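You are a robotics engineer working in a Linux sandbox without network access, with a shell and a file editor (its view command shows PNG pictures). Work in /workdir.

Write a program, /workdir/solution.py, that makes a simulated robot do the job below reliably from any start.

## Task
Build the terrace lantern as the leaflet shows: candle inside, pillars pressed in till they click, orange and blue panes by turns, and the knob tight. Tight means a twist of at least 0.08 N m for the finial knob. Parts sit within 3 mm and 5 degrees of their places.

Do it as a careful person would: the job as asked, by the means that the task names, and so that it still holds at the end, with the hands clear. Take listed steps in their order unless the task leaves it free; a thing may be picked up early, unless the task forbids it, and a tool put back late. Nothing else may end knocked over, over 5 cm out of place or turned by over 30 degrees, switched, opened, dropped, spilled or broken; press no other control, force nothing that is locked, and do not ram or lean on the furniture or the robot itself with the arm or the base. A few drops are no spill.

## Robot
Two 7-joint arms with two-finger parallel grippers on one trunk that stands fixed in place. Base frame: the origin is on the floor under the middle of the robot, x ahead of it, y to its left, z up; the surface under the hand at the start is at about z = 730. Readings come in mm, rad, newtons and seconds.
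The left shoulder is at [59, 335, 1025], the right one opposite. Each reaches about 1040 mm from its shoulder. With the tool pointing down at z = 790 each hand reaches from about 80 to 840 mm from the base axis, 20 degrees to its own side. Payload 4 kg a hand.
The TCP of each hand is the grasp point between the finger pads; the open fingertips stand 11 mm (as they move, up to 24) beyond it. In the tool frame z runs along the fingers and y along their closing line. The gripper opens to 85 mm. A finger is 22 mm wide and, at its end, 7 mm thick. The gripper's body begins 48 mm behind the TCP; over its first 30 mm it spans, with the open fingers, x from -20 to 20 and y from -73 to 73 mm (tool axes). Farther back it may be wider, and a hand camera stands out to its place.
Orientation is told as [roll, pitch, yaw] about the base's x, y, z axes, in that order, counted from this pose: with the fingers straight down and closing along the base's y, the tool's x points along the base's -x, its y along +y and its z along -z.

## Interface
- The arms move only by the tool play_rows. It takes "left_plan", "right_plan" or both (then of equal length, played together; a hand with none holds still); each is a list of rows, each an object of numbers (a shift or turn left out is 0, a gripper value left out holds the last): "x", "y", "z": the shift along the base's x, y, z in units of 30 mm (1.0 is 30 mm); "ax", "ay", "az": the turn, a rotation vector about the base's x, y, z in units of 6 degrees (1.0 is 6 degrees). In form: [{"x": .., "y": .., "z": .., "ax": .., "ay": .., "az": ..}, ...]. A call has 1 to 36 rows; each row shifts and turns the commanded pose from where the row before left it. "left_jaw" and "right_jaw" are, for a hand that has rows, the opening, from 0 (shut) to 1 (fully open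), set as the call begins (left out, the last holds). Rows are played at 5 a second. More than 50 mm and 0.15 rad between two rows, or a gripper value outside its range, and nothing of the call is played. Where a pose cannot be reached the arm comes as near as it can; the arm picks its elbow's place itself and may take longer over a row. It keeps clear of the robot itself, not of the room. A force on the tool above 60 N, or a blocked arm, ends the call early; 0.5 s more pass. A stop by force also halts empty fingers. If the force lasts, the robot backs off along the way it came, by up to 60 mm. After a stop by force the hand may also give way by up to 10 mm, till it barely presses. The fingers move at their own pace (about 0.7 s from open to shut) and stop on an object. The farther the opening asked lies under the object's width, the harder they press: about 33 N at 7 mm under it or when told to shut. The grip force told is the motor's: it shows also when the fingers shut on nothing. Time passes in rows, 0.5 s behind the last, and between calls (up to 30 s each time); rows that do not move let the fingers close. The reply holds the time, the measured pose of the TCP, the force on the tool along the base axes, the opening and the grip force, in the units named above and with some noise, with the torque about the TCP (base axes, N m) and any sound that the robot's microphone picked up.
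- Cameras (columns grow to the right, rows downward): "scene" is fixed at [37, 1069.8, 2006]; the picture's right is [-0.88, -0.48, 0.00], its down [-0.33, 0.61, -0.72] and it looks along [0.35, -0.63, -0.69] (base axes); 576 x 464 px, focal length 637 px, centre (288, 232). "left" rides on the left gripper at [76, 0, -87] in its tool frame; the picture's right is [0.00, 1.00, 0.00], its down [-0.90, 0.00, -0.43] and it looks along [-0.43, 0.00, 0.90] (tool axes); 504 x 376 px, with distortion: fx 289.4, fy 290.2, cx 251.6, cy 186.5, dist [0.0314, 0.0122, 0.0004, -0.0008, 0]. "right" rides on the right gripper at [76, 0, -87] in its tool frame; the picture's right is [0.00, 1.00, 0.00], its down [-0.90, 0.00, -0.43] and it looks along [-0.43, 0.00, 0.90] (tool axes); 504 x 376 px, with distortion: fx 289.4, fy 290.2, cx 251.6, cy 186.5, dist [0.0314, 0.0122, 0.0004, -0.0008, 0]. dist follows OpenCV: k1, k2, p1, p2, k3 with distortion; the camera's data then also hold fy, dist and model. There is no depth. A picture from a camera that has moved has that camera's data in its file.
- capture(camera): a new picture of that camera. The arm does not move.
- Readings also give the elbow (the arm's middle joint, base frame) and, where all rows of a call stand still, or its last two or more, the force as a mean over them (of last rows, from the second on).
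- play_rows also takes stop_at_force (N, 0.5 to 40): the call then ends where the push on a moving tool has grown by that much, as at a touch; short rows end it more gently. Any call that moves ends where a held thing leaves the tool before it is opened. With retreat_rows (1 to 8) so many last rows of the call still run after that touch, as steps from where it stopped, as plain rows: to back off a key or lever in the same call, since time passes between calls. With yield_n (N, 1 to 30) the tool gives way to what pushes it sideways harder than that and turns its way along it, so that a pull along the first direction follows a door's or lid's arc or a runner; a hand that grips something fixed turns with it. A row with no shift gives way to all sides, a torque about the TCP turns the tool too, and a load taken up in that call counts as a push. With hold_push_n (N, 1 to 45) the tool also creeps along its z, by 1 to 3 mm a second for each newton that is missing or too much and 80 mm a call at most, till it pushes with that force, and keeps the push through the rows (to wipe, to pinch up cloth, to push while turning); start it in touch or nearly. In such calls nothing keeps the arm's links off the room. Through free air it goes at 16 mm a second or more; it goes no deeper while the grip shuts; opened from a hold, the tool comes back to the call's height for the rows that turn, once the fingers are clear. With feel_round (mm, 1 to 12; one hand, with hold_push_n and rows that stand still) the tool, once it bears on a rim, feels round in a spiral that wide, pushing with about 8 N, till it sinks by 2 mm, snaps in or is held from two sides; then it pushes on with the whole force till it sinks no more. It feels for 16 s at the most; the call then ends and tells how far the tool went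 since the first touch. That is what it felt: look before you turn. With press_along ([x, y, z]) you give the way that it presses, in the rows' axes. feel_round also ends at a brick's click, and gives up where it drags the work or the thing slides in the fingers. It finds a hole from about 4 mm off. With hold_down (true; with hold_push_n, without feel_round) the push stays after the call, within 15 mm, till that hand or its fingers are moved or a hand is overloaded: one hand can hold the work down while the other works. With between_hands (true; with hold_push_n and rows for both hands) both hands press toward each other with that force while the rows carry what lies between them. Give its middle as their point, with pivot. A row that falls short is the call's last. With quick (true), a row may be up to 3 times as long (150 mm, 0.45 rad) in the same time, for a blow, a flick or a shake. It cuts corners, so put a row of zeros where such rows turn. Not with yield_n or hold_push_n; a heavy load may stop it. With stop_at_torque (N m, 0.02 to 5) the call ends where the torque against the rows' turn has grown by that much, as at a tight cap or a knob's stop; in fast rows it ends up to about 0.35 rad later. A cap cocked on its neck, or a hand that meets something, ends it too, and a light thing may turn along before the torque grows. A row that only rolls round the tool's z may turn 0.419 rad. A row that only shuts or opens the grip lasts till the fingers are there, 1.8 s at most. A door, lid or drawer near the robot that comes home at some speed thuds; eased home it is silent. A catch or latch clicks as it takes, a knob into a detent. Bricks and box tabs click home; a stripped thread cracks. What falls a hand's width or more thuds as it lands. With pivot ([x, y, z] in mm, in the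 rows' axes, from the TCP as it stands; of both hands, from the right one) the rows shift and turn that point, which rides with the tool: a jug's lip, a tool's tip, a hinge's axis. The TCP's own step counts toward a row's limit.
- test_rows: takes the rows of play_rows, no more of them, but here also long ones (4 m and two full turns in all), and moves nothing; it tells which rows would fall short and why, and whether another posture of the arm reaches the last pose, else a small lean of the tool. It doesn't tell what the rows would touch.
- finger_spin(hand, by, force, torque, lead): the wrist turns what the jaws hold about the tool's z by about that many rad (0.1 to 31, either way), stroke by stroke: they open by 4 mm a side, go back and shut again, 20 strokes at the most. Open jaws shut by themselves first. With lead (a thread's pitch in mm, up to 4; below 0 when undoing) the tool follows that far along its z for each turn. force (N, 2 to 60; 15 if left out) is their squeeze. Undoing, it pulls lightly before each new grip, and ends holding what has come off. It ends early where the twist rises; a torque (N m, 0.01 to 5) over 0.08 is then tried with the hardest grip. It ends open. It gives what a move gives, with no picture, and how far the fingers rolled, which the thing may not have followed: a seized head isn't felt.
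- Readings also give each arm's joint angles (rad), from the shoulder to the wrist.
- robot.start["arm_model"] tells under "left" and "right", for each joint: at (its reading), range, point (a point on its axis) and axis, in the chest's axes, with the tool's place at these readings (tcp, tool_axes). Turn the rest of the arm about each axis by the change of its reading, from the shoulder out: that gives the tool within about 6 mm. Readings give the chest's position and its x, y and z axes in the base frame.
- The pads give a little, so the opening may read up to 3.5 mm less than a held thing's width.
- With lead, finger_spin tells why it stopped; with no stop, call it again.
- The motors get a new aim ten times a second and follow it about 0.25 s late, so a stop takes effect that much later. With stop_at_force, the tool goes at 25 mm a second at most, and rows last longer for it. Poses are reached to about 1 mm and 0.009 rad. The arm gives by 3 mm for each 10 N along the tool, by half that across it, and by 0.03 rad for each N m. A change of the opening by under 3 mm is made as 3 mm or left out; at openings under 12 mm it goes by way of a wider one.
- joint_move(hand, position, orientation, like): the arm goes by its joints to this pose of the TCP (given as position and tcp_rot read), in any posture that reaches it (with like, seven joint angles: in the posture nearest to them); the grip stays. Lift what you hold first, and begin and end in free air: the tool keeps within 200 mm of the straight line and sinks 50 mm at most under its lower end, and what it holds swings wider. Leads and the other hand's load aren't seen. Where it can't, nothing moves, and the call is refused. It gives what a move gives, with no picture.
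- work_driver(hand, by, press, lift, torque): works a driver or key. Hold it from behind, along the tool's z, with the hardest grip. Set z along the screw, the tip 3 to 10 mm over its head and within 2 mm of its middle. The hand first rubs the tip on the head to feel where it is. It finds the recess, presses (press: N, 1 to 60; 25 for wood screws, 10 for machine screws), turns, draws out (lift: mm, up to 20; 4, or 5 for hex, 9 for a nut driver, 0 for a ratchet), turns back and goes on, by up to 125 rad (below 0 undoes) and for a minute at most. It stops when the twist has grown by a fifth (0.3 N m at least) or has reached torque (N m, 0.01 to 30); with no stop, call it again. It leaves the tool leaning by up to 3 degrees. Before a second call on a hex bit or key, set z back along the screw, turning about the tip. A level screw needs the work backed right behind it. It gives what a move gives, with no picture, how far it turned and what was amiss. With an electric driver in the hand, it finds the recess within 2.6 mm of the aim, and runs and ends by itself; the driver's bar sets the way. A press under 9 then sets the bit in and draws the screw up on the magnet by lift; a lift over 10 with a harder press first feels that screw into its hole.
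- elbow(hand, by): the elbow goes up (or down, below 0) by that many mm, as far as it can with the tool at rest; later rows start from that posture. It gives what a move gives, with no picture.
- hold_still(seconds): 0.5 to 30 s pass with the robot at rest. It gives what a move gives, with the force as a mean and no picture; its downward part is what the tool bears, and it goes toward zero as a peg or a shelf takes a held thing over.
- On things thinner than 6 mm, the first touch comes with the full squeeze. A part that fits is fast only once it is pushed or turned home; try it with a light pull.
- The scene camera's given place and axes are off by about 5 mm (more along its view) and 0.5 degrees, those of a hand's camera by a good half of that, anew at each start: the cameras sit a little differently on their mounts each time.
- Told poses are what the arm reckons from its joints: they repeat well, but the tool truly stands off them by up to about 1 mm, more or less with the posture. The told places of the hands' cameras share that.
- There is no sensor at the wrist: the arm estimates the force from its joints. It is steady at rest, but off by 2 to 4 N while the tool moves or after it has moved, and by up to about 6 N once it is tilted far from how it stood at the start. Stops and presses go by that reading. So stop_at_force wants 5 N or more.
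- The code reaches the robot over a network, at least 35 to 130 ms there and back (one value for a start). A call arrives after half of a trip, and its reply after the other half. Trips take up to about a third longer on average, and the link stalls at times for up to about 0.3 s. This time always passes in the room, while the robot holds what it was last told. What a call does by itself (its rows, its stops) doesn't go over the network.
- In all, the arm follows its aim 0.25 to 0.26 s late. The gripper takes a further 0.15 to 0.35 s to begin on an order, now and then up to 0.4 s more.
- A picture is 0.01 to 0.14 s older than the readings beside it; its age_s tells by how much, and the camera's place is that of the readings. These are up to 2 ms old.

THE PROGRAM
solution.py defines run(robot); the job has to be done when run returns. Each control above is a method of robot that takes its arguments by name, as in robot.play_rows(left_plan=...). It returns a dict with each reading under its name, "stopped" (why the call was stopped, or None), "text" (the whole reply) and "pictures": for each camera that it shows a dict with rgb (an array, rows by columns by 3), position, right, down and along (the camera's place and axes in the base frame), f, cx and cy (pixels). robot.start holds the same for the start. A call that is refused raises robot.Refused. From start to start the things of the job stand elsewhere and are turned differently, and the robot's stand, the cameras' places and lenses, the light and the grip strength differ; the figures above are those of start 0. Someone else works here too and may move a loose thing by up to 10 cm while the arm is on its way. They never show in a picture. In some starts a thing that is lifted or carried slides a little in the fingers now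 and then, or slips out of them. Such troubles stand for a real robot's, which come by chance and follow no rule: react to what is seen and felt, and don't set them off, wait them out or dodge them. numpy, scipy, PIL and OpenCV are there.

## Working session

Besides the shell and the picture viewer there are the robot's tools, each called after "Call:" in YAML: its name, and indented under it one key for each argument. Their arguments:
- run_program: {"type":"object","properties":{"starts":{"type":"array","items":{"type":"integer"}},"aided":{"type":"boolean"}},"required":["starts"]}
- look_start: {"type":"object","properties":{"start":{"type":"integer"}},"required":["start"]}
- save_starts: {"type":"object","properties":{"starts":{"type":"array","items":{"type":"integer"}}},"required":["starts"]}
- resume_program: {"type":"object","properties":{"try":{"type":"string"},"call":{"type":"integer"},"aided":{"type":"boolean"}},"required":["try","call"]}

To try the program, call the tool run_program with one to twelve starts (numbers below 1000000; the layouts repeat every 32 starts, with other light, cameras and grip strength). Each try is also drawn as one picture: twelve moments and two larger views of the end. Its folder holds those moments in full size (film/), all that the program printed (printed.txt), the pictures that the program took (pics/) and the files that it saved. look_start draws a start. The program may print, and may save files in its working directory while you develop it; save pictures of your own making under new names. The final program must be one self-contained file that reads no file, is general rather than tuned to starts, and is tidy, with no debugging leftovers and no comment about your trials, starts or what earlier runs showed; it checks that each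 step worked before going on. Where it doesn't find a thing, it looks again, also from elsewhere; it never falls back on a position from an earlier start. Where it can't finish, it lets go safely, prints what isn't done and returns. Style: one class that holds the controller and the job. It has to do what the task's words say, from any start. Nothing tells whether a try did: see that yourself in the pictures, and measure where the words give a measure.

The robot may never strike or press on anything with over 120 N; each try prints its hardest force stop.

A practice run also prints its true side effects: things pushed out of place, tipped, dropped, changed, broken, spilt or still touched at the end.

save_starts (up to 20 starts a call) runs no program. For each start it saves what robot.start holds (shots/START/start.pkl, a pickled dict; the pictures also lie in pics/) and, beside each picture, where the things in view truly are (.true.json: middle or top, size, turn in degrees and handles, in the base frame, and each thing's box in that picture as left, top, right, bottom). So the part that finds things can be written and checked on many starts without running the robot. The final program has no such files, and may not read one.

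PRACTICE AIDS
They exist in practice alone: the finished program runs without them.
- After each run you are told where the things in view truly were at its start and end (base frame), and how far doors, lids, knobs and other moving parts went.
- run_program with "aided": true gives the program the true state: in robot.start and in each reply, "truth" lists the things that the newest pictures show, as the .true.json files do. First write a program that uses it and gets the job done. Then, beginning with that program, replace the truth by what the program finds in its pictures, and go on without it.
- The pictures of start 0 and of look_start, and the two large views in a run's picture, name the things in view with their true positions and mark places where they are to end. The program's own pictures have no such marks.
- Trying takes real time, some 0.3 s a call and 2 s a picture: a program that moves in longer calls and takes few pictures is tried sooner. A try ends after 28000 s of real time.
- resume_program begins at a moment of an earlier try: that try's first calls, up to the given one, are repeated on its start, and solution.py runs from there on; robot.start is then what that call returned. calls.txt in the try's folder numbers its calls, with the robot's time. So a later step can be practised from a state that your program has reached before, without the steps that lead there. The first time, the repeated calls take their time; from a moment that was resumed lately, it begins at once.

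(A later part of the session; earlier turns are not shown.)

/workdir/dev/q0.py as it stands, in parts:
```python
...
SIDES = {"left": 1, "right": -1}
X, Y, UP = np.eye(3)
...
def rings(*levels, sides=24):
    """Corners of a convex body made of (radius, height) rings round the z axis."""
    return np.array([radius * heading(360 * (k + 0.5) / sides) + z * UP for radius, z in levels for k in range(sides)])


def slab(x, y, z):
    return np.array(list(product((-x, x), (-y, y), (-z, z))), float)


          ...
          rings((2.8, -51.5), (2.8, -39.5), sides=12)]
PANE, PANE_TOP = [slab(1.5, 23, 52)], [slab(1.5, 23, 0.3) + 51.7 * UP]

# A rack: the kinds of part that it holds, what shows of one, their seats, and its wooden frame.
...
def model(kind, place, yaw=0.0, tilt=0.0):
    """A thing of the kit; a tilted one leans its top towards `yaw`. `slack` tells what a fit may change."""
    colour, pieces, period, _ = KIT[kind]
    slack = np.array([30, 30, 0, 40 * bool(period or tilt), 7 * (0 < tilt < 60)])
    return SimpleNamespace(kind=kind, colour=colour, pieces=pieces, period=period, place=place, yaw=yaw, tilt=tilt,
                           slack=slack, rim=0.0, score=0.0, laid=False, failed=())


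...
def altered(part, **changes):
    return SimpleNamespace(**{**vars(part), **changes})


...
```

```bash
cd /workdir/dev && cat q3.py
```

```text
    # ------------------------------------------------------------------ planning

    def ceiling(self, hang, scene=None):
        """The height at which the TCP carries a load over everything."""
        return max((corners(part)[:, 2].max() for part in scene or self.loose + self.fixed), default=860) + 10 + hang

    @staticmethod
    def obstacles(parts):
        """Points on the surfaces of parts; the base is open in its middle."""
        mixes = np.array([(i, j, 16 - i - j) for i in range(17) for j in range(17 - i)]) / 16
        clouds = []
        for part in parts:
            points = np.vstack([(mixes @ piece[ConvexHull(piece).simplices]).reshape(-1, 3) for piece in part.pieces])
            points = points[np.unique(np.round(points / 3), axis=0, return_index=True)[1]]
            clouds.append(placed(part, points[np.hypot(*points[:, :2].T) > 47] if part.kind == "base" else points))
        return cKDTree(np.vstack(clouds))

    def arm(self, hand, place, axes):
        """From the shoulder to the wrist."""
        return place - WRIST * axes[:, 2] - self.shoulders[hand]

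    def strain(self, hand, place, yaw, lean, height, balls, obstacles):
        """How awkward a pose is, with the way up from it to a height; infinite if the hand cannot take it."""
        axes = tool(yaw, lean)
        arm = self.arm(hand, place, axes)
        spans = np.linalg.norm([arm, arm + max(height - place[2], 0) * UP], axis=1)
        twist = abs(wrap(yaw - bearing(arm)))
        if spans.min() < 290 or spans.max() > REACH or twist > (160 if lean < -25 else 125) or (lean < -25 and twist < 100):
            return np.inf
        centres = place + balls[:, :3] @ axes.T
        floor = np.where(balls[:, 3] > 14, centres[:, 2] - BOARD, np.inf)
        room = np.min(np.minimum(obstacles.query(centres, distance_upper_bound=60)[0], floor) - balls[:, 3])
        if room < 1:
            return np.inf
        droop = np.degrees(np.arccos((FOREARM ** 2 + spans[0] ** 2 - UPPER_ARM ** 2) / (2 * FOREARM * spans[0])))
        forearm = frame(bearing(arm), droop - np.degrees(np.arcsin(arm[2] / spans[0])))[:, 0]
        bend = np.degrees(np.arccos(np.clip(forearm @ axes[:, 2], -1, 1)))
        return (0.3 * max(spans.max() - 695, 0) + 0.5 * max(22 - bend, 0) + max(bend - 95, 0) + 2 * max(8 - room, 0)
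                + 0.05 * (abs(twist - 135) if lean < -25 else twist))

    @staticmethod
    def hold(plan, part, yaw, lean):
        """The pose in which the hand holds a part by the plan's grip."""
        axes = tool(yaw, lean)
        return placed(part, plan.grip.height * UP) - axes @ plan.held, axes

    def plan(self, part, goal, scene, hands=HANDS):
        """The easiest way to bring a part to a goal with one hand and grip, or None."""
        best, obstacles = None, self.obstacles(others(scene, part))
        for hand, grip in product(hands, (FALLEN_GRIPS if fallen(part) else GRIPS)[part.kind]):
            balls, point = self.body(grip.opening), placed(part, grip.height * UP)
            held = np.array([grip.inset - 11, 0, self.fingertip(grip.width) - grip.inset])
            hang = max(28, (1 if fallen(part) else 2) * np.vstack(part.pieces)[:, 2].max() + np.linalg.norm(held))
            way = SimpleNamespace(hand=hand, part=part, goal=goal, grip=grip, held=held, hang=hang, onward=None)
            height, known = self.ceiling(hang, scene), {}

            def strain(thing, yaw, lean):
                key = id(thing), round(wrap(yaw)), round(lean)
                if key not in known:
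                    place = self.hold(way, thing, yaw, lean)[0] + grip.drop * bool(thing.rim) * UP
                    known[key] = self.strain(hand, place, yaw, lean, height, balls, obstacles)
                return known[key]

            sides = grip.yaws or ((0, 180) if part.tilt else range(0, 360, 15))
            for side, lean in product(sides, (0, 6, 12, 16, 20, 25, 30, 35, 40, 45, 50, 55)):
                yaw, skew = part.yaw + side, wrap(side, 180) * fallen(part)
                last_lean = lean + (part.tilt - goal.tilt) * heading(side - skew)[0]
                if not (-105 < last_lean < 136 if fallen(part) else -4 < last_lean < 51 or -46 < last_lean < -34):
                    continue
                if skew and obstacles.query(point + (corners(part) - point) @ turn(UP, -skew))[0].min() < 3:
                    continue
                first = strain(part, yaw, lean) + 4 * (hand != self.hand) + 25 * bool(grip.drop) + 0.2 * abs(skew)
                first += 0.5 * abs(lean - grip.lean if goal.rim or fallen(part) else last_lean - 8)
                first += 15 * sum(hand == tried and abs(wrap(yaw - angle)) < 20 for tried, angle in part.failed)
                for last_yaw in goal.yaw + side - skew + np.arange(0, 360, 360 if goal.tilt or fallen(part) else goal.period or 15):
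                    cost, least = first + 0.03 * abs(wrap(last_yaw - yaw, 180)), best.cost if best else np.inf
                    if cost < least and cost + strain(goal, last_yaw, last_lean) < least:
                        best = altered(way, cost=cost + strain(goal, last_yaw, last_lean), side=side, lean=lean,
                                       last=(last_yaw, last_lean))
        return best

    @staticmethod
    def easiest(plans):
        return min(filter(None, plans), key=lambda plan: plan.cost, default=None)

    def direct(self, part, goal, scene):
        """A plan that brings a part straight to its seat, or None. A propped part cannot be gripped well enough for that."""
        return None if 0 < part.tilt < 60 else self.plan(part, goal, scene)

    def stopover(self, part, goal, now, then):
        """A plan that lays a part on a free place of the board from which it can then be brought to its goal, or None."""
        (height, tilt), then = KIT[part.kind][3][0], others(then, part)
        obstacles = self.obstacles(others(now, part) + then)
        middle = self.bases["left"].place
        spots = [at(middle + [x, y, 0], BOARD + 10) for x in range(-125, 61, 15) for y in range(-165, 286, 15)]
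        rooms = obstacles.query(spots)[0] - np.ptp(np.vstack(part.pieces)[:, 0]) / 2
        merit = np.minimum(rooms, 30) - 0.03 * np.array([apart(spot, part.place) + spot[0] for spot in spots])
        tried = []
        for index in np.argsort(-merit):
            if rooms[index] < 12 or len(tried) == 8 or any(apart(spots[index], spot) < 40 for spot in tried):
                continue
            tried.append(spots[index])
            onward = [self.plan(altered(model(part.kind, at(spots[index], height), yaw, tilt), laid=True), goal, then)
                      for yaw in (range(90, 271, 30) if tilt else [part.yaw])]
            for way in sorted(filter(None, onward), key=lambda way: way.cost):
                plan = self.plan(part, way.part, now)
                if plan:
                    return plan
        return None

    def relay(self, part, goal, scene):
        """A plan in which one hand takes a fallen part up and holds it upright for the other hand, or None."""
        plans, place = [], at(self.bases["left"].place * [1, 0, 0] - 80 * X, 1030)
        scene, ends = others(scene, part), [part] + [reverse(part)] * ("pane" in part.kind)
        for (giver, taker), yaw, end in product(permutations(HANDS), (60, 80, 40), ends):
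            offered = model(part.kind, place, -SIDES[giver] * yaw)
            offered.slack[2] = 4
            plan = self.plan(end, offered, scene, [giver])
            if plan:
                tcp, axes = self.hold(plan, offered, *plan.last)
                ball = rings((0.7, -0.7), (1, 0), (0.7, 0.7), sides=8)
                pieces = [(centre + radius * ball) @ axes.T for *centre, radius in self.body(plan.grip.width)]
                plan.onward = self.plan(offered, goal, scene + [altered(offered, place=tcp, yaw=0, pieces=pieces)], [taker])
                if plan.onward:
                    plans.append(altered(plan, cost=plan.cost + plan.onward.cost))
        return self.easiest(plans)

    def early_move(self, goal, before):
        """A plan that fetches a part from where the parts to be fitted before it would bar the way, or None."""
        part = next(part for part in self.loose if part.kind == goal.kind)
        if part.laid:
            return None
        then = [other for other in self.loose if all(other.kind != step.kind for step in before)] + self.fixed + before
        plan = self.direct(part, goal, then) or self.stopover(part, goal, then, then)
        return None if plan and plan.cost < 18 else self.stopover(part, goal, self.loose + self.fixed, then)

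    def next_move(self, goals):
        """A plan that brings a part to the first of the goals that are left, or a step nearer to it."""
        goal, scene = goals[0], self.loose + self.fixed
        parts = [part for part in self.loose if part.kind == goal.kind]
        plan = None
        if sum(step.kind == "pillar" for step in goals) == 6 and goal.kind == "pillar":
            plan = self.early_move(goals[-2], goals[:-2]) or self.early_move(goals[-1], goals[:-1])
        plan = plan or self.easiest(self.relay(part, goal, scene) for part in parts if fallen(part))
        plan = plan or self.easiest(self.direct(part, goal, scene) for part in parts if not fallen(part))
        if not plan and goal.kind in ("cup", "candle", "roof", "cowl", "knob") and not fallen(parts[0]):
            plan = self.stopover(parts[0], goal, scene, scene)
        if not plan:
            raise Defeat(f"there is no clear way to bring the {goal.kind}")
        return plan

    def stroke(self, knob):
        """Hand, lean and first and last yaw of the longest stroke with which the knob can be turned."""
        for half, lean, hand in product((60, 45, 30), range(15, 41, 5), sorted(HANDS, key=lambda hand: hand != self.hand)):
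            middle = bearing(knob.place - self.shoulders[hand])
            if np.linalg.norm(self.arm(hand, knob.place + 45 * UP, tool(middle + half, lean))) < REACH - 5 and lean <= 85 - half:
                return hand, lean, middle + half, middle - half
        raise Defeat("the knob is out of reach")
```

```bash
cd /workdir/dev && cat q4.py
```

```text
    # ------------------------------------------------------------------ finding

    def overlook(self, point, distance=420):
        self.face(at(point, BOARD), CAMERA + distance * GAZE)
        return self.see()

    def find_base(self):
        for point in ((640, 60), (640, 260), (640, -140), (760, 60)):
            view = self.overlook(point)
            for base in self.search("base", [view]):
                if np.median(self.spot_sockets(view, base, 3)[1]) > 0.25:
                    return altered(base, yaw=wrap(base.yaw, 60))
        raise Defeat("the base is not to be seen")

    def measure(self, base):
        """Looks at the base from two heights with the hand rolled both ways, to true the camera up."""
        views = []
        for distance, rolls in ((230, (100, -200)), (135, (200, -100))):
            if views:
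                self.move((at(base.place, RIM) - distance * self.aim[1][:, 2], self.aim[1]))
            else:
                self.face(at(base.place, RIM), distance * UP)
                self.postures[self.hand] = self.state[self.hand + "_joint angles"]
            views.append(self.see())
            for degrees in rolls:
                self.roll(degrees)
                views.append(self.see())
        self.bases[self.hand] = self.calibrate(base, views)

    def lookouts(self, hand):
        """Points of the board at which a hand may look: its own half first."""
        return [self.bases[hand].place + [x, SIDES[hand] * y, 0] for x, y in ((-115, 190), (-115, -20), (20, 110), (-150, 90), (20, 280))]

    def glances(self, kind, near=None):
        """Views of the board from one place after another, till none is left."""
        points = [(self.hand, near - 60 * X), (self.hand, near + 60 * X)] if near is not None else []
        hands = sorted(HANDS, key=lambda hand: hand != self.hand)
        points += [(hand, point) for share in (slice(0, 2), slice(2, 5)) for hand in hands for point in self.lookouts(hand)[share]]
        for hand, point in points:
            with suppress(Stuck):
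                self.use(hand)
                yield self.overlook(point)
        raise Defeat(f"the {kind} is not to be seen")

    def survey(self):
        """Finds the base, trues both cameras up on it, and finds all the parts."""
        base, views = self.find_base(), []
        for hand in HANDS:
            self.use(hand)
            self.measure(base)
            views += [self.overlook(point) for point in self.lookouts(hand)[:1 + (hand == "right")]]
        self.fixed.append(self.bases["left"])
        for kind, rack in RACKS.items():
            glances = self.glances(kind)
            while not (racks := self.search(kind, views)[:3]):
                views.append(next(glances))
            contents = [self.unpack(found, views) for found in racks]
            best = np.argmax([min(part.score for part in parts) for parts in contents])
            self.fixed.append(altered(racks[best], pieces=rack.wood))
            self.loose += contents[best]
        for kind in ("roof", "cup", "candle", "cowl", "knob"):
            found = self.spot(kind, views)
            self.loose.append(found[0] if found and found[0].score > 0.72 and not fallen(found[0]) else self.seek(kind))

    def spot(self, kind, views):
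        return self.search(kind, [self.without(view, kind) for view in views])

    def seek(self, kind, near=None):
        """Looks for a kind of part all over the board, and makes sure of a find from close by."""
        for view in self.glances(kind, near):
            guesses = self.spot(kind, [view])
            while guesses:
                first = guesses[0]
                with suppress(Stuck):
                    views = [self.without(seen, kind) for seen in (view, self.overlook(first.place - 60 * X, 270))]
                    part = self.settle([guess for guess in guesses if apart(guess.place, first.place) < 25], views)
                    if part.score > 0.72:
                        return part
                guesses = [guess for guess in guesses[:6] if apart(guess.place, first.place) >= 25]

    def settle(self, guesses, views):
        """The best fit for a part that may have come to rest anyhow; it is taken to lie on the board if that fits as well."""
        plain = max((self.fit(guess, views) for guess in guesses), key=lambda part: part.score)
        ends = [plain] + [reverse(plain)] * int(plain.tilt > 60)
        fits = [self.fit(end, views) for end in ends]
        for end in ends:
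            free = self.fit(altered(end, slack=np.maximum(end.slack, [0, 0, 20, 0, 15 * bool(end.tilt)])), views, (20, 12, 8, 5, 3, 2.5))
            fits.append(altered(free, slack=end.slack, score=free.score - (0.06 if end.tilt else 0.25)))
        part = max(fits, key=lambda fit: fit.score)
        if part.kind == "candle" and fallen(part):
            wicks = [placed(part, np.array([(0, y, z * end) for y in (-1, 0, 1) for z in (27, 28, 29)])) for end in (1, -1)]
            top, foot = (np.ptp(self.sample(views[-1].maps["light"], self.project(self.projection(views[-1]), wick))) for wick in wicks)
            return part if top > foot else reverse(part)
        return part

    # ------------------------------------------------------------------ handling

    def holds(self, plan):
        return abs(self.gap - plan.grip.width) < min(3, plan.grip.width / 2)

    def inspect(self, plan):
        """Looks at the plan's part from just above its grip. Returns it as it is seen there, or None."""
        part, yaw = plan.part, plan.part.yaw + plan.side
        place, axes = self.hold(plan, part, yaw, plan.lean)
        back = axes @ (CAMERA - plan.held) @ heading(yaw) if plan.grip.shown else 0.9 * (plan.lean - 25)
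        self.use(plan.hand)
        self.travel(place + 50 * UP - max(back, 0) * heading(yaw), axes, opening=plan.grip.opening)
        guesses = [altered(part, pieces=plan.grip.shown or part.pieces)]
        if part.slack[4]:
            guesses += [model(part.kind, at(part.place, height), 180, tilt) for height, tilt in KIT[part.kind][3]]
        views = [self.see()]
        seen = self.ranked(self.fit(guess, views, (8, 5, 3, 2.5)) for guess in guesses)
        return altered(seen[0], pieces=part.pieces, failed=part.failed) if seen else None

    def sight(self, plan, near=None):
        """Brings the knowledge of the plan's part up to date. True if it lies as the plan has it."""
        part, seen = plan.part, self.inspect(plan)
        self.loose = others(self.loose, part)
        self.loose.append(seen or self.seek(part.kind, part.place if near is None else near))
        if not seen:
            return False
        plan.part, plan.lean = seen, plan.lean + (part.tilt - seen.tilt) * heading(plan.side)[0]
        return apart(seen.place, part.place) < 8 and abs(wrap(seen.yaw - part.yaw)) < 15 and abs(seen.tilt - part.tilt) < 12

    def centre(self, place, axes, offset):
        """Trims the hand's place till the point at `offset` from it stands over where it would at that pose."""
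        for _ in range(3):
            now, facing = self.pose()
            error = at(place + offset - now - facing @ axes.T @ offset, 0)
            if np.linalg.norm(error) < 0.35:
                return
            self.play([np.r_[0.7 * error, 0, 0, 0], STILL])

    def take(self, plan):
        """Comes down over a part and shuts the fingers on it."""
        part, grip = plan.part, plan.grip
        (place, axes), point = self.hold(plan, part, part.yaw + plan.side, plan.lean), placed(part, grip.height * UP)
        self.move((place + (corners(part)[:, 2].max() - point[2] + 22) * UP, axes), stride=25)
        self.centre(place, axes, np.zeros(3))
        self.lower(place[2] + grip.feel, force=8, stride=5)
        if grip.feel:
            self.lower(place[2] - grip.feel, stride=2)
        if self.pose()[0][2] > place[2] + 4:
            raise Trouble(f"something is in the way to the {part.kind}")
        self.grasp(max(grip.width - 12, 0))
        now, facing = self.pose()
        plan.held = (point - now) @ facing * [1, 0, 1]
        self.check(plan)

    def check(self, plan):
        if not self.holds(plan):
            raise Trouble(f"the {plan.part.kind} is not in the fingers")

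    def lift(self, plan):
        self.rise(self.aim[0][2] + 25, stride=6)
        self.rise(self.ceiling(plan.hang), stride=22)
        self.check(plan)

    def aim_at(self, plan):
        """Carries the part towards its goal, and returns the goal as this hand finds it."""
        goal, (yaw, lean) = plan.goal, plan.last
        rolled = lean < -25
        yaw, lean = (yaw + 180, -lean) if rolled else (yaw, lean)
        place = goal.place + self.bases[self.hand].place - self.bases["left"].place
        over = at(place - 35 * heading(yaw), max(self.ceiling(plan.hang), place[2]))
        if goal.rim and goal.kind in ("cowl", "knob"):
            self.travel(over - 0.9 * max(lean - 25, 0) * heading(yaw), tool(yaw, lean), plan.hang, stride=30)
            place = at(self.confirm(self.fixed[-1]), place[2])
        if rolled:
            self.travel(over, tool(yaw, lean), plan.hang, stride=30)
            self.flip()
        return altered(goal, place=place)

    def confirm(self, part):
        """Looks at a fitted part, and returns where it stands."""
        seen = self.fit(part, [self.see()])
        if seen.score < 0.35:
            self.lose(part)
        return seen.place

    def lose(self, part):
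        """Counts a part that has left the lantern as loose again, with all that came after it."""
        while any(part is other for other in self.fixed):
            self.loose.append(altered(self.fixed.pop(), rim=0.0))
        raise Trouble(f"the {part.kind} has left the lantern")

    def hand_over(self, plan):
        """Holds the part out upright, has the other hand take it, and draws back."""
        onward = plan.onward
        self.move(self.hold(plan, self.aim_at(plan), *plan.last))
        self.check(plan)
        self.hand = onward.hand
        try:
            onward.part = self.inspect(onward) or onward.part
            self.take(onward)
        except Trouble:
            self.grasp(onward.grip.opening)
            self.rise(self.aim[0][2] + 50, stride=15)
            self.park()
            raise
        finally:
            self.hand = plan.hand
        self.grasp(plan.grip.width + 16)
        self.go(self.aim[0] - 40 * self.aim[1][:, 2], stride=20)
        self.go(self.aim[0] + 130 * SIDES[self.hand] * Y)
        self.unflip()
        self.use(onward.hand)

    def approach(self, plan, goal):
        """Brings the held part over its goal, and returns the pose in which the hand will set it down."""
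        place, axes = self.hold(plan, goal, *plan.last)
        over = place + (goal.rim + 26) * UP
        if goal.rim and "pane" in goal.kind:
            aside = over - 7 * heading(goal.yaw) * np.sign(heading(goal.yaw)[0])
            self.travel(aside + 76 * UP, axes, plan.hang, stride=30)
            self.move((aside, axes), (over, axes), stride=20)
        else:
            self.travel(over, axes, plan.hang, stride=30)
        self.check(plan)
        return place, axes

    def put(self, plan):
        """Sets the held part down at its goal, and lets go of it once it is in its seat."""
        goal = self.aim_at(plan)
        place, axes = self.approach(plan, goal)
        if goal.rim and goal.kind == "knob":
            slide = self.slide(plan, sideways=6)
            if np.linalg.norm(slide) > 2:
                plan.held, place = plan.held + slide @ axes, place - slide
                self.move((self.aim[0] - slide, axes))
        self.clicked = False
        if not self.lower(place[2] + goal.rim + 7, force=8, stride=5):
            self.centre(place, axes, goal.place - np.vstack(goal.pieces)[:, 2].max() * (not goal.tilt) * UP - place)
        bottom = place[2] + (plan.grip.drop if goal.rim else 0)
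        self.lower(bottom - 6, stride=3)
        seated = not goal.rim or self.seat(plan, bottom)
        if goal.kind == "pillar":
            self.press(bottom)
        elif not seated:
            raise Trouble(f"the {goal.kind} does not go into its seat")
        self.check(plan)
        self.release(plan)

    def seat(self, plan, bottom):
        """True if a part that has been lowered till it bears is in its seat, or can be felt into it."""
        height, margin = self.pose()[0][2], (plan.goal.rim - plan.grip.drop) / 2
        if height > bottom + margin and not plan.grip.drop:
            bottom += np.clip(-self.slide(plan)[2], 0, 40)
        elif height < bottom - 4 and not plan.grip.drop:
            return False
        if height < bottom + margin:
            return True
        return self.probe(plan, bottom) if "pane" in plan.goal.kind else self.feel(plan, bottom)

    def slide(self, plan, sideways=0.6):
        """Sees how far the held part has slid in the fingers."""
        place, axes = self.pose()
        part = altered(plan.goal, place=place + axes @ plan.held - plan.grip.height * UP, pieces=plan.grip.shown or plan.goal.pieces,
                       slack=np.array([sideways, sideways, 12, 0, 0]))
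        return self.fit(part, [self.see()], (22, 12, 6, 3, 2.5)).place - part.place

    def feel(self, plan, bottom):
        """Slides a round part about on the rim of its seat till it sinks in. True if it is in."""
        start = self.pose()[0][2]
        self.play([STILL] * 2, hold_push_n=8, feel_round=4, press_along=[0, 0, -1])
        caught = "held from two sides" in self.state["text"]
        self.lower(bottom - 6, stride=3)
        return caught or self.pose()[0][2] < max(start - 0.6 * plan.goal.rim, bottom + plan.goal.rim / 2)

    def probe(self, plan, bottom):
        """Draws a pane lightly across its slot, at one place after another. True once it sinks in."""
        start, axes = self.pose()[0], frame(plan.goal.yaw, 0)
        sweep = np.outer([0, 0.7, 1.4, 2.1, 0.7, 0, -0.7, -1.4, -2.1, -0.7, 0], axes[:, 0]) - 1.5 * UP
        offsets = [(0, 1.5), (1.5, 0.5), (0, 3), (1.5, -1.2), (1.5, 2.4), (0, 4.5), (0, 0.7), (1.5, -3), (0, 6)]
        for across, along in [(0, 0)] + [(side * across, side * along) for across, along in offsets for side in (1, -1)]:
            spot = start + axes @ [across, along, 0]
            path = np.vstack([self.aim[0], at(self.aim[0], start[2] + 2.5), [spot + 2.5 * UP] * 2, spot + sweep])
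            self.play([np.r_[step, 0, 0, 0] for step in np.diff(path, axis=0)], touching=True)
            self.lower(bottom - 6, stride=3)
            if self.pose()[0][2] < start[2] - 0.6 * (plan.goal.rim - plan.grip.drop):
                return True
        return False

    def press(self, height):
        """Presses a held pillar down till it clicks."""
        for force in (16, 24, 32):
            if not self.clicked:
                self.lower(height - 18, force, stride=2)
        if not self.clicked:
            raise Trouble("the pillar does not click")

    def release(self, plan):
        self.grasp(min(plan.grip.opening, plan.grip.width + 14))
        self.rise(self.aim[0][2] + 30, stride=15)
        if plan.last[1] < -25:
            self.rise(self.ceiling(40))
            self.flip()

    def recover(self, plan):
        """Draws back after a mishap, and sets the part down where it was taken from if it is still held."""
        if not self.holds(plan):
            self.grasp(plan.grip.opening)
        with suppress(Trouble):
            self.rise(self.ceiling(plan.hang), stride=15)
            self.unflip()
            if self.holds(plan):
                place, axes = self.hold(plan, plan.part, plan.part.yaw + plan.side, plan.lean)
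                self.travel(place + 45 * UP, axes, plan.hang, stride=30)
                self.lower(BOARD, stride=3)
                self.grasp(plan.grip.opening)
        if self.holds(plan):
            raise Defeat(f"the {plan.part.kind} can be neither fitted nor put back")

    def carry(self, plan):
        """Carries a plan out, unless its part turns out to lie otherwise."""
        if not self.sight(plan):
            return
        leg = plan
        try:
            self.take(plan)
            self.lift(plan)
            if plan.onward:
                self.hand_over(plan)
                leg = plan.onward
            self.put(leg)
        except Trouble:
            plan.part.failed += ((plan.hand, plan.part.yaw + plan.side),)
            where = self.pose()[0]
            self.recover(leg)
            self.sight(plan, where)
            raise
        self.loose = others(self.loose, plan.part)
        (self.fixed if leg.goal.rim else self.loose).append(leg.goal)

    # ------------------------------------------------------------------ the job

    def twist(self, centre):
        """The torque on the hand about the upright line through a point, in N m."""
        arm = (self.pose()[0] - centre) / 1000
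        return self.state[self.hand + "_ft_torque"][2] + np.cross(arm, self.state[self.hand + "_force"])[2]

    def tighten(self):
        """Screws the knob down, stroke by stroke, till it bears a twist."""
        cowl, knob = self.fixed[-2:]
        hand, lean, first, last = self.stroke(knob)
        axes, held = tool(first, lean), [-2, 0, self.fingertip(24) - 9]
        self.use(hand)
        self.travel(knob.place - axes @ held + 40 * UP, axes, opening=60)
        centre = at(self.confirm(cowl), knob.place[2])
        place = centre - axes @ held
        self.move((place + 30 * UP, axes), opening=38)
        if self.lower(place[2], force=8):
            raise Trouble("the knob does not stand on its stud")
        bearings = []
        for stroke in range(int(THREAD / (first - last)) + 28):
            bearings.append(self.wind(knob, centre, first - last))
            if stroke * (first - last) > THREAD and sum(bearings[-5:]) >= 4:
                return
            self.move((place, axes))
        raise Defeat("the knob does not get tight")

    def wind(self, knob, centre, degrees):
        """Turns the knob by one stroke and comes back. True if it bore a twist."""
        self.grasp(12)
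        if self.gap < 20:
            self.lose(knob)
        start = bearing(self.aim[1][:, 1])
        self.go(self.aim[0] - 2 * UP, touching=True)
        self.swing(centre, -degrees, 8, touching=True, stop_at_torque=0.35)
        stopped = bool(self.state["stopped"])
        self.play([STILL], touching=True)
        twist = self.twist(centre)
        self.grasp(38)
        twist -= self.twist(centre)
        angle = wrap(start - bearing(self.aim[1][:, 1]))
        if angle > 20:
            self.swing(centre, angle, 20, quick=True)
        return stopped or twist > 0.18

    def goals(self):
        """The parts as they are to stand, in the leaflet's order, and the farther ones of a kind first."""
        base = self.bases["left"]
        goals = [seated(kind, base.place) for kind in ("cup", "candle")]
        goals += [seated("pillar", socket) for socket in sorted(self.sockets(base), key=lambda socket: -socket[0])]
        for kind, angles in (("orange pane", (0, 120, 240)), ("blue pane", (60, 300, 180))):
            goals += [seated(kind, base.place + APOTHEM * heading(base.yaw + angle), base.yaw + angle) for angle in angles]
        return goals + [seated(kind, base.place, base.yaw) for kind in ("roof", "cowl", "knob")]

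    def missing(self, goals):
        return [goal for goal in goals if not any(goal is part for part in self.fixed)]

    def build(self, goals):
        """Works through the goals, and chooses anew after each mishap."""
        mishaps = 0
        for _ in range(60):
            try:
                if not self.missing(goals):
                    return self.tighten()
                self.carry(self.next_move(self.missing(goals)))
            except Trouble:
                mishaps += 1
                if mishaps == 10:
                    raise
        raise Defeat("the parts do not stay in their places")

    def leave(self):
        """Sets down what the hand may still hold, and takes it clear."""
        with suppress(Trouble, self.robot.Refused):
            if self.gap > 1.5 and self.state[self.hand + "_grip_force"] > 8:
                self.lower(BOARD, stride=3)
        with suppress(Trouble, self.robot.Refused):
            self.grasp(min(self.gap + 14, 85))
            self.rise(self.ceiling(40))
            self.unflip()
            self.park()

    def run(self):
        goals = []
        try:
            for self.hand in reversed(HANDS):
                self.flip()
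                if self.hand == "right":
                    self.park()
            self.survey()
            goals = self.goals()
            self.build(goals)
        except (Trouble, Defeat, self.robot.Refused) as reason:
            left = [goal.kind for goal in self.missing(goals)] + ["tightening the knob"] if goals else ["everything"]
            print(f"Not done: {', '.join(left)} ({reason}).")
        self.leave()


def run(robot):
    Lantern(robot).run()
```

```bash
cd /workdir/dev && cat log.py mkd.sh dg.sh h2.py; ls ../runs | tail -5
```

```text
import pickle, time
class Dev(Lantern):
    shots=[]; INHAND=False; DROP={}; FEEL=(); note=[]
    def say(s,*a): print('%.0f'%s.state['time'],*a,file=open('log.txt','a'),flush=True)
    def q(s): return 'q'+','.join('%.1f'%a for a in np.array(s.state[s.hand+'_joint angles'])[[2,4,5,6]])
    def unwind(s,a,h):
        s.say('  UNWIND',s.q()); super().unwind(a,h); s.say('  ->',s.q(),s.gap)
    def flip(s):
        q=s.q(); super().flip(); s.note.append('flip')
    def see(s):
        r=s.robot.capture(camera=s.hand); s.truth=r.get('truth'); shot=r['pictures'][s.hand]
        s.shots.append(dict(shot=dict(shot),hand=s.hand,pose=s.pose(),gap=s.gap,mount=s.mounts[s.hand].copy(),time=s.state['time'],truth=s.truth))
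        return s.develop(s.hand,shot,s.pose(),s.gap)
    def things(s): return s.truth.get('things',[]) if isinstance(s.truth,dict) else s.truth or []
    def play(s,steps,opening=None,touching=False,**k):
        try: return super().play(steps,opening,touching,**k)
        finally:
            t=s.state['text']
            ex=[x[:110] for x in t.split('\n') if ('heard' in x and 'snap' not in x) or 'out of reach' in x or ('stopped' in x and 'stop_at_force' not in k and 'stop_at_torque' not in k)]
            if 'stop_at_force' in k and s.state['stopped'] and 'force on the tool changed' not in t: ex.append(str(s.state['stopped'])[:110])
            if 'feel_round' in k: ex=[x[:400] for x in t.split('\n') if not x.startswith(('left_','right_','chest','time'))]
            if ex: s.say('    !',s.hand[0],s.pose()[0],ex)
    def measure(s,b):
        super().measure(b); b=s.bases[s.hand]; s.say('base',s.hand,b.place.round(1),'%.2f'%b.yaw,s.mounts[s.hand][:3].round(1))
    def survey(s):
        super().survey(); s.say('found',' '.join('%s(%.0f,%.0f,y%.0f,t%.0f,s%.2f)'%(p.kind[:4],*p.place[:2],p.yaw,p.tilt,p.score) for p in s.loose[12:]),''.join(p.kind[0] for p in s.loose[:12]),'%.2f'%min(p.score for p in s.loose[:12]))
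    def seek(s,kind,near=None):
        s.say('  SEEK',kind,near,'#%d'%len(s.shots)); r=super().seek(kind,near); s.say('  FOUND',r.place.round(0),'y%.0f t%.0f s%.2f'%(r.yaw,r.tilt,r.score)); return r
    def inspect(s,p):
        old=p.part; r=super().inspect(p)
        s.note.append('#%d d%s s%.2f'%(len(s.shots)-1,(r.place-old.place)[:2].round(1),r.score) if r else '#%d UNSEEN'%(len(s.shots)-1))
        return r
    def take(s,p):
        h=p.held.copy(); s.note.append(s.q())
        try: super().take(p)
        finally: s.note.append('held%s gap%.1f/%.0fN'%((p.held-h)[[0,2]].round(1),s.gap,s.state[s.hand+'_grip_force']))
    def lift(s,p):
        super().lift(p)
        n=s.DROP.get(p.part.kind)
        if n and not fallen(p.part):
            n=n.pop(0); b=s.bases['left'].place; s.note.append('INJECT')
            y=wrap(p.part.yaw+p.side)+n[3]; s.travel(at(b+[n[0],n[1],0],n[2]),turn(heading(y),n[4])@tool(y,p.lean),p.hang); s.grasp(p.grip.opening); s.play([STILL]*4); s.check(p)
    def aim_at(s,p):
        r=super().aim_at(p); s.mid=r; s.cur=p
        if p.goal.kind in('cowl','knob') and p.goal.rim: s.note.append('#%d under%s'%(len(s.shots)-1,(r.place-s.bases[s.hand].place)[:2].round(1)))
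        return r
    def off(s):
        p=s.cur; now,R=s.pose(); return (now+R@p.held-placed(s.mid,p.grip.height*UP)).round(1)
    def inhand(s):
        s.see(); w=s.mid.place+s.off(); T=[t for t in s.things() if np.linalg.norm(t['centre']-w)<30 and s.cur.goal.kind.split()[-1] in t['name'].split()[-1]]
        s.note.append('true%s'%[((t['centre']-w).round(1).tolist(),t['tilt']) for t in T])
    def centre(s,place,axes,offset):
        super().centre(place,axes,offset)
        if s.INHAND and np.any(offset): s.inhand()
    def seat(s,p,b):
        s.note.append('at%s'%s.off())
        if p.goal.kind in s.FEEL: s.feel(p,b)
        return super().seat(p,b)
    def slide(s,p,sideways=0.6):
        r=super().slide(p,sideways); s.note.append('#%d SLIDE%.1f'%(len(s.shots)-1,-r[2]) if sideways<1 else '#%d KNOB%s'%(len(s.shots)-1,(r@frame(p.last[0],0)).round(1))); return r
    def feel(s,p,b):
        s.note.append('RIM%s'%s.off()); r=super().feel(p,b); s.note.append('felt:%s'%r); return r
    def probe(s,p,b):
        s.note.append('RIM%s'%s.off()); t=s.state['time']; r=super().probe(p,b); s.note.append('probed:%s %.0fs'%(r,s.state['time']-t)); return r
    def lower(s,h,force=5.0,stride=4.0):
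        r=super().lower(h,force,stride)
        if force>10: s.note.append('F%d:%.0f%s'%(force,s.state[s.hand+'_force'][2],'c'*s.clicked))
        return r
    def press(s,h):
        s.note.append('c'*s.clicked); super().press(h)
    def release(s,p):
        s.note.append('end%s %s'%(s.off(),s.q())); super().release(p)
    def hand_over(s,p):
        o=p.onward; s.note.append('HANDOVER %s%.0f/%.0f>%.0f/%.0f'%(o.hand[0],wrap(o.part.yaw+o.side),o.lean,wrap(o.last[0]),o.last[1])); super().hand_over(p)
    def recover(s,p):
        s.note.append('RECOVER gap%.1f at%s'%(s.gap,s.pose()[0].round(0))); super().recover(p)
    def carry(s,p):
        tag='%s%s%s %s%.0f/%.0f>%.0f/%.0f'%('' if p.goal.rim else '~',p.part.kind[:4],'E'*bool(p.grip.drop),p.hand[0],wrap(p.part.yaw+p.side),p.lean,wrap(p.last[0]),p.last[1]); s.note=[]
        try: super().carry(p)
        except (Trouble,Defeat) as e: s.say('TROUBLE',tag,*s.note,e); raise
        s.say(tag,*s.note)
    def wind(s,k,c,d):
        r=super().wind(k,c,d); s.winds+='#' if r else '.'; return r
    def tighten(s):
        s.winds=''; h,l,a,b=s.stroke(s.fixed[-1]); n=len(s.shots)
        try: super().tighten()
        except (Trouble,Defeat) as e: s.say('TROUBLE',e); raise
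        finally: s.say('TIGHTEN',h,l,round(a-b),'#%d'%n,s.winds)
    def run(s):
        t0=time.process_time()
        try: super().run()
        finally: s.say('END cpu %.0f'%(time.process_time()-t0)); pickle.dump(s.shots,open('shots.pkl','wb'))
def run(robot):
    Dev(robot).run()
#!/bin/bash
cd /workdir/dev; cat q0.py q1.py q2.py q3.py q4.py log.py > ../solution.py; [ -n "$1" ] && sed -i 's/INHAND=False/INHAND=True/' ../solution.py; python -m py_compile ../solution.py
#!/bin/bash
# digest of a run's logs
for d in /workdir/runs/$1_start*; do echo "== $(basename $d)"; grep -E "TROUBLE|SEEK|FOUND|UNWIND|UNSEEN|HANDOVER|  ! |END|TIGHTEN|KNOB|felt:|probed:False|probed:True [1-9][0-9]|SLIDE([3-9]|[1-9][0-9])\." $d/log.txt | grep -v "row 1 (row 1" | sed -E 's/ q-?[0-9.,-]+//g; s/ true\[[^ ]* [^ ]* [^ ]* [0-9]+\)\]//; s/ held\[[^]]*\]//g; s/; the commanded pose is now the.*//; s/out of reach, approached as far as the arm can/OOR/; s/ .1 is at the.*//; s/..(left|right) joints allow[^"]*", .the (left|right) tool//; s/, .stopped in row 2.*//' | cut -c1-${2:-200}; done
from off import *
def sh(s,r='018'): return pickle.load(open(f'/workdir/runs/{r}_start{s}/shots.pkl','rb'))
def vw(L,S,i):
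    d=S[i]
    for j in range(i):
        if S[j]['hand']==d['hand'] and j<16: L.develop(S[j]['hand'],S[j]['shot'],S[j]['pose'],S[j]['gap']) if j in(0,7,14) else 0
    L.mounts[d['hand']]=d['mount']; v=L.develop(d['hand'],d['shot'],d['pose'],d['gap'])
    s=d['shot']; v.rgb=cv2.undistort(s['rgb'],v.lens,np.array(s['dist'],float)); v.pose=d['pose']; v.gap=d['gap']; return v
def show(L,v,parts,k=3,box=None,m=None):
    im=v.rgb.copy() if m is None else (np.dstack([v.maps[m]*(0.4+0.6*v.free)]*3)*255).astype(np.uint8)
    im=cv2.resize(im,None,fx=k,fy=k,interpolation=cv2.INTER_CUBIC); M=L.projection(v); allp=[]
    for p,c in zip(parts,[(0,255,0),(255,0,255),(0,255,255),(255,255,0)]*9):
        P,_=L.outline(M,[placed(p,x) for x in p.pieces],4); uv=(L.project(M,P)+0.5)*k; allp.append(uv)
        for u in uv: cv2.circle(im,(int(u[0]),int(u[1])),1,c,-1)
    c=np.vstack(allp).mean(0).astype(int); w,h=box or (150,220)
    im=cv2.copyMakeBorder(im,h,h,w,w,0); return im[c[1]:c[1]+2*h,c[0]:c[0]+2*w]
if __name__=='__main__':
    ims=[]
    for s,i,pl in((1,36,(589,242)),(109,40,(639,292)),(101,43,(589,292))):
        L=lantern(); v=vw(L,sh(s),i); g=model('orange pane',pl,90); 
        best=max((L.fit(model('orange pane',(pl[0],pl[1]+dy),90),[v],(8,5,3,2.5)) for dy in(-38,0,38)),key=lambda p:p.score-0.01*abs((p.place-v.pose[0])[1])); print(best.place,best.yaw,best.score)
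        g=model('orange pane',(pl[0],best.place[1]),90)
        ims+=[show(L,v,[g,best],box=(110,220)),show(L,v,[g,best],m='orange',box=(110,220))]
    save('a.png',np.hstack(ims))
023_start109
024_start1
024_start136
025_start1
025_start136
```

```bash
cd /workdir/dev && python - <<'E'
import re
s=open('q0.py').read()
s=s.replace('''PANE, PANE_TOP = [slab(1.5, 23, 52)], [slab(1.5, 23, 0.3) + 51.7 * UP]
''','''PANE = [slab(1.5, 23, 52)]
PILLAR_TOP, PANE_TOP = [rings((5, 50), (5, 51.5), sides=12)], [slab(1.5, 23, 0.3) + 51.7 * UP]
''')
open('q0.py','w').write(s)
s=open('q3.py').read()
s=s.replace('''            offered = model(part.kind, place, -SIDES[giver] * yaw)
            offered.slack[2] = 4
''','''            offered = altered(model(part.kind, place, -SIDES[giver] * yaw), pieces=PILLAR_TOP if part.kind == "pillar" else part.pieces)
            offered.slack[2] = 4
''')
open('q3.py','w').write(s)
E
./mkd.sh; tail -3 ../solution.py; grep -n INHAND ../solution.py
```

```text
        finally: s.say('END cpu %.0f'%(time.process_time()-t0)); pickle.dump(s.shots,open('shots.pkl','wb'))
def run(robot):
    Dev(robot).run()
1182:    shots=[]; INHAND=False; DROP={}; FEEL=(); note=[]
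1233:        if s.INHAND and np.any(offset): s.inhand()
```

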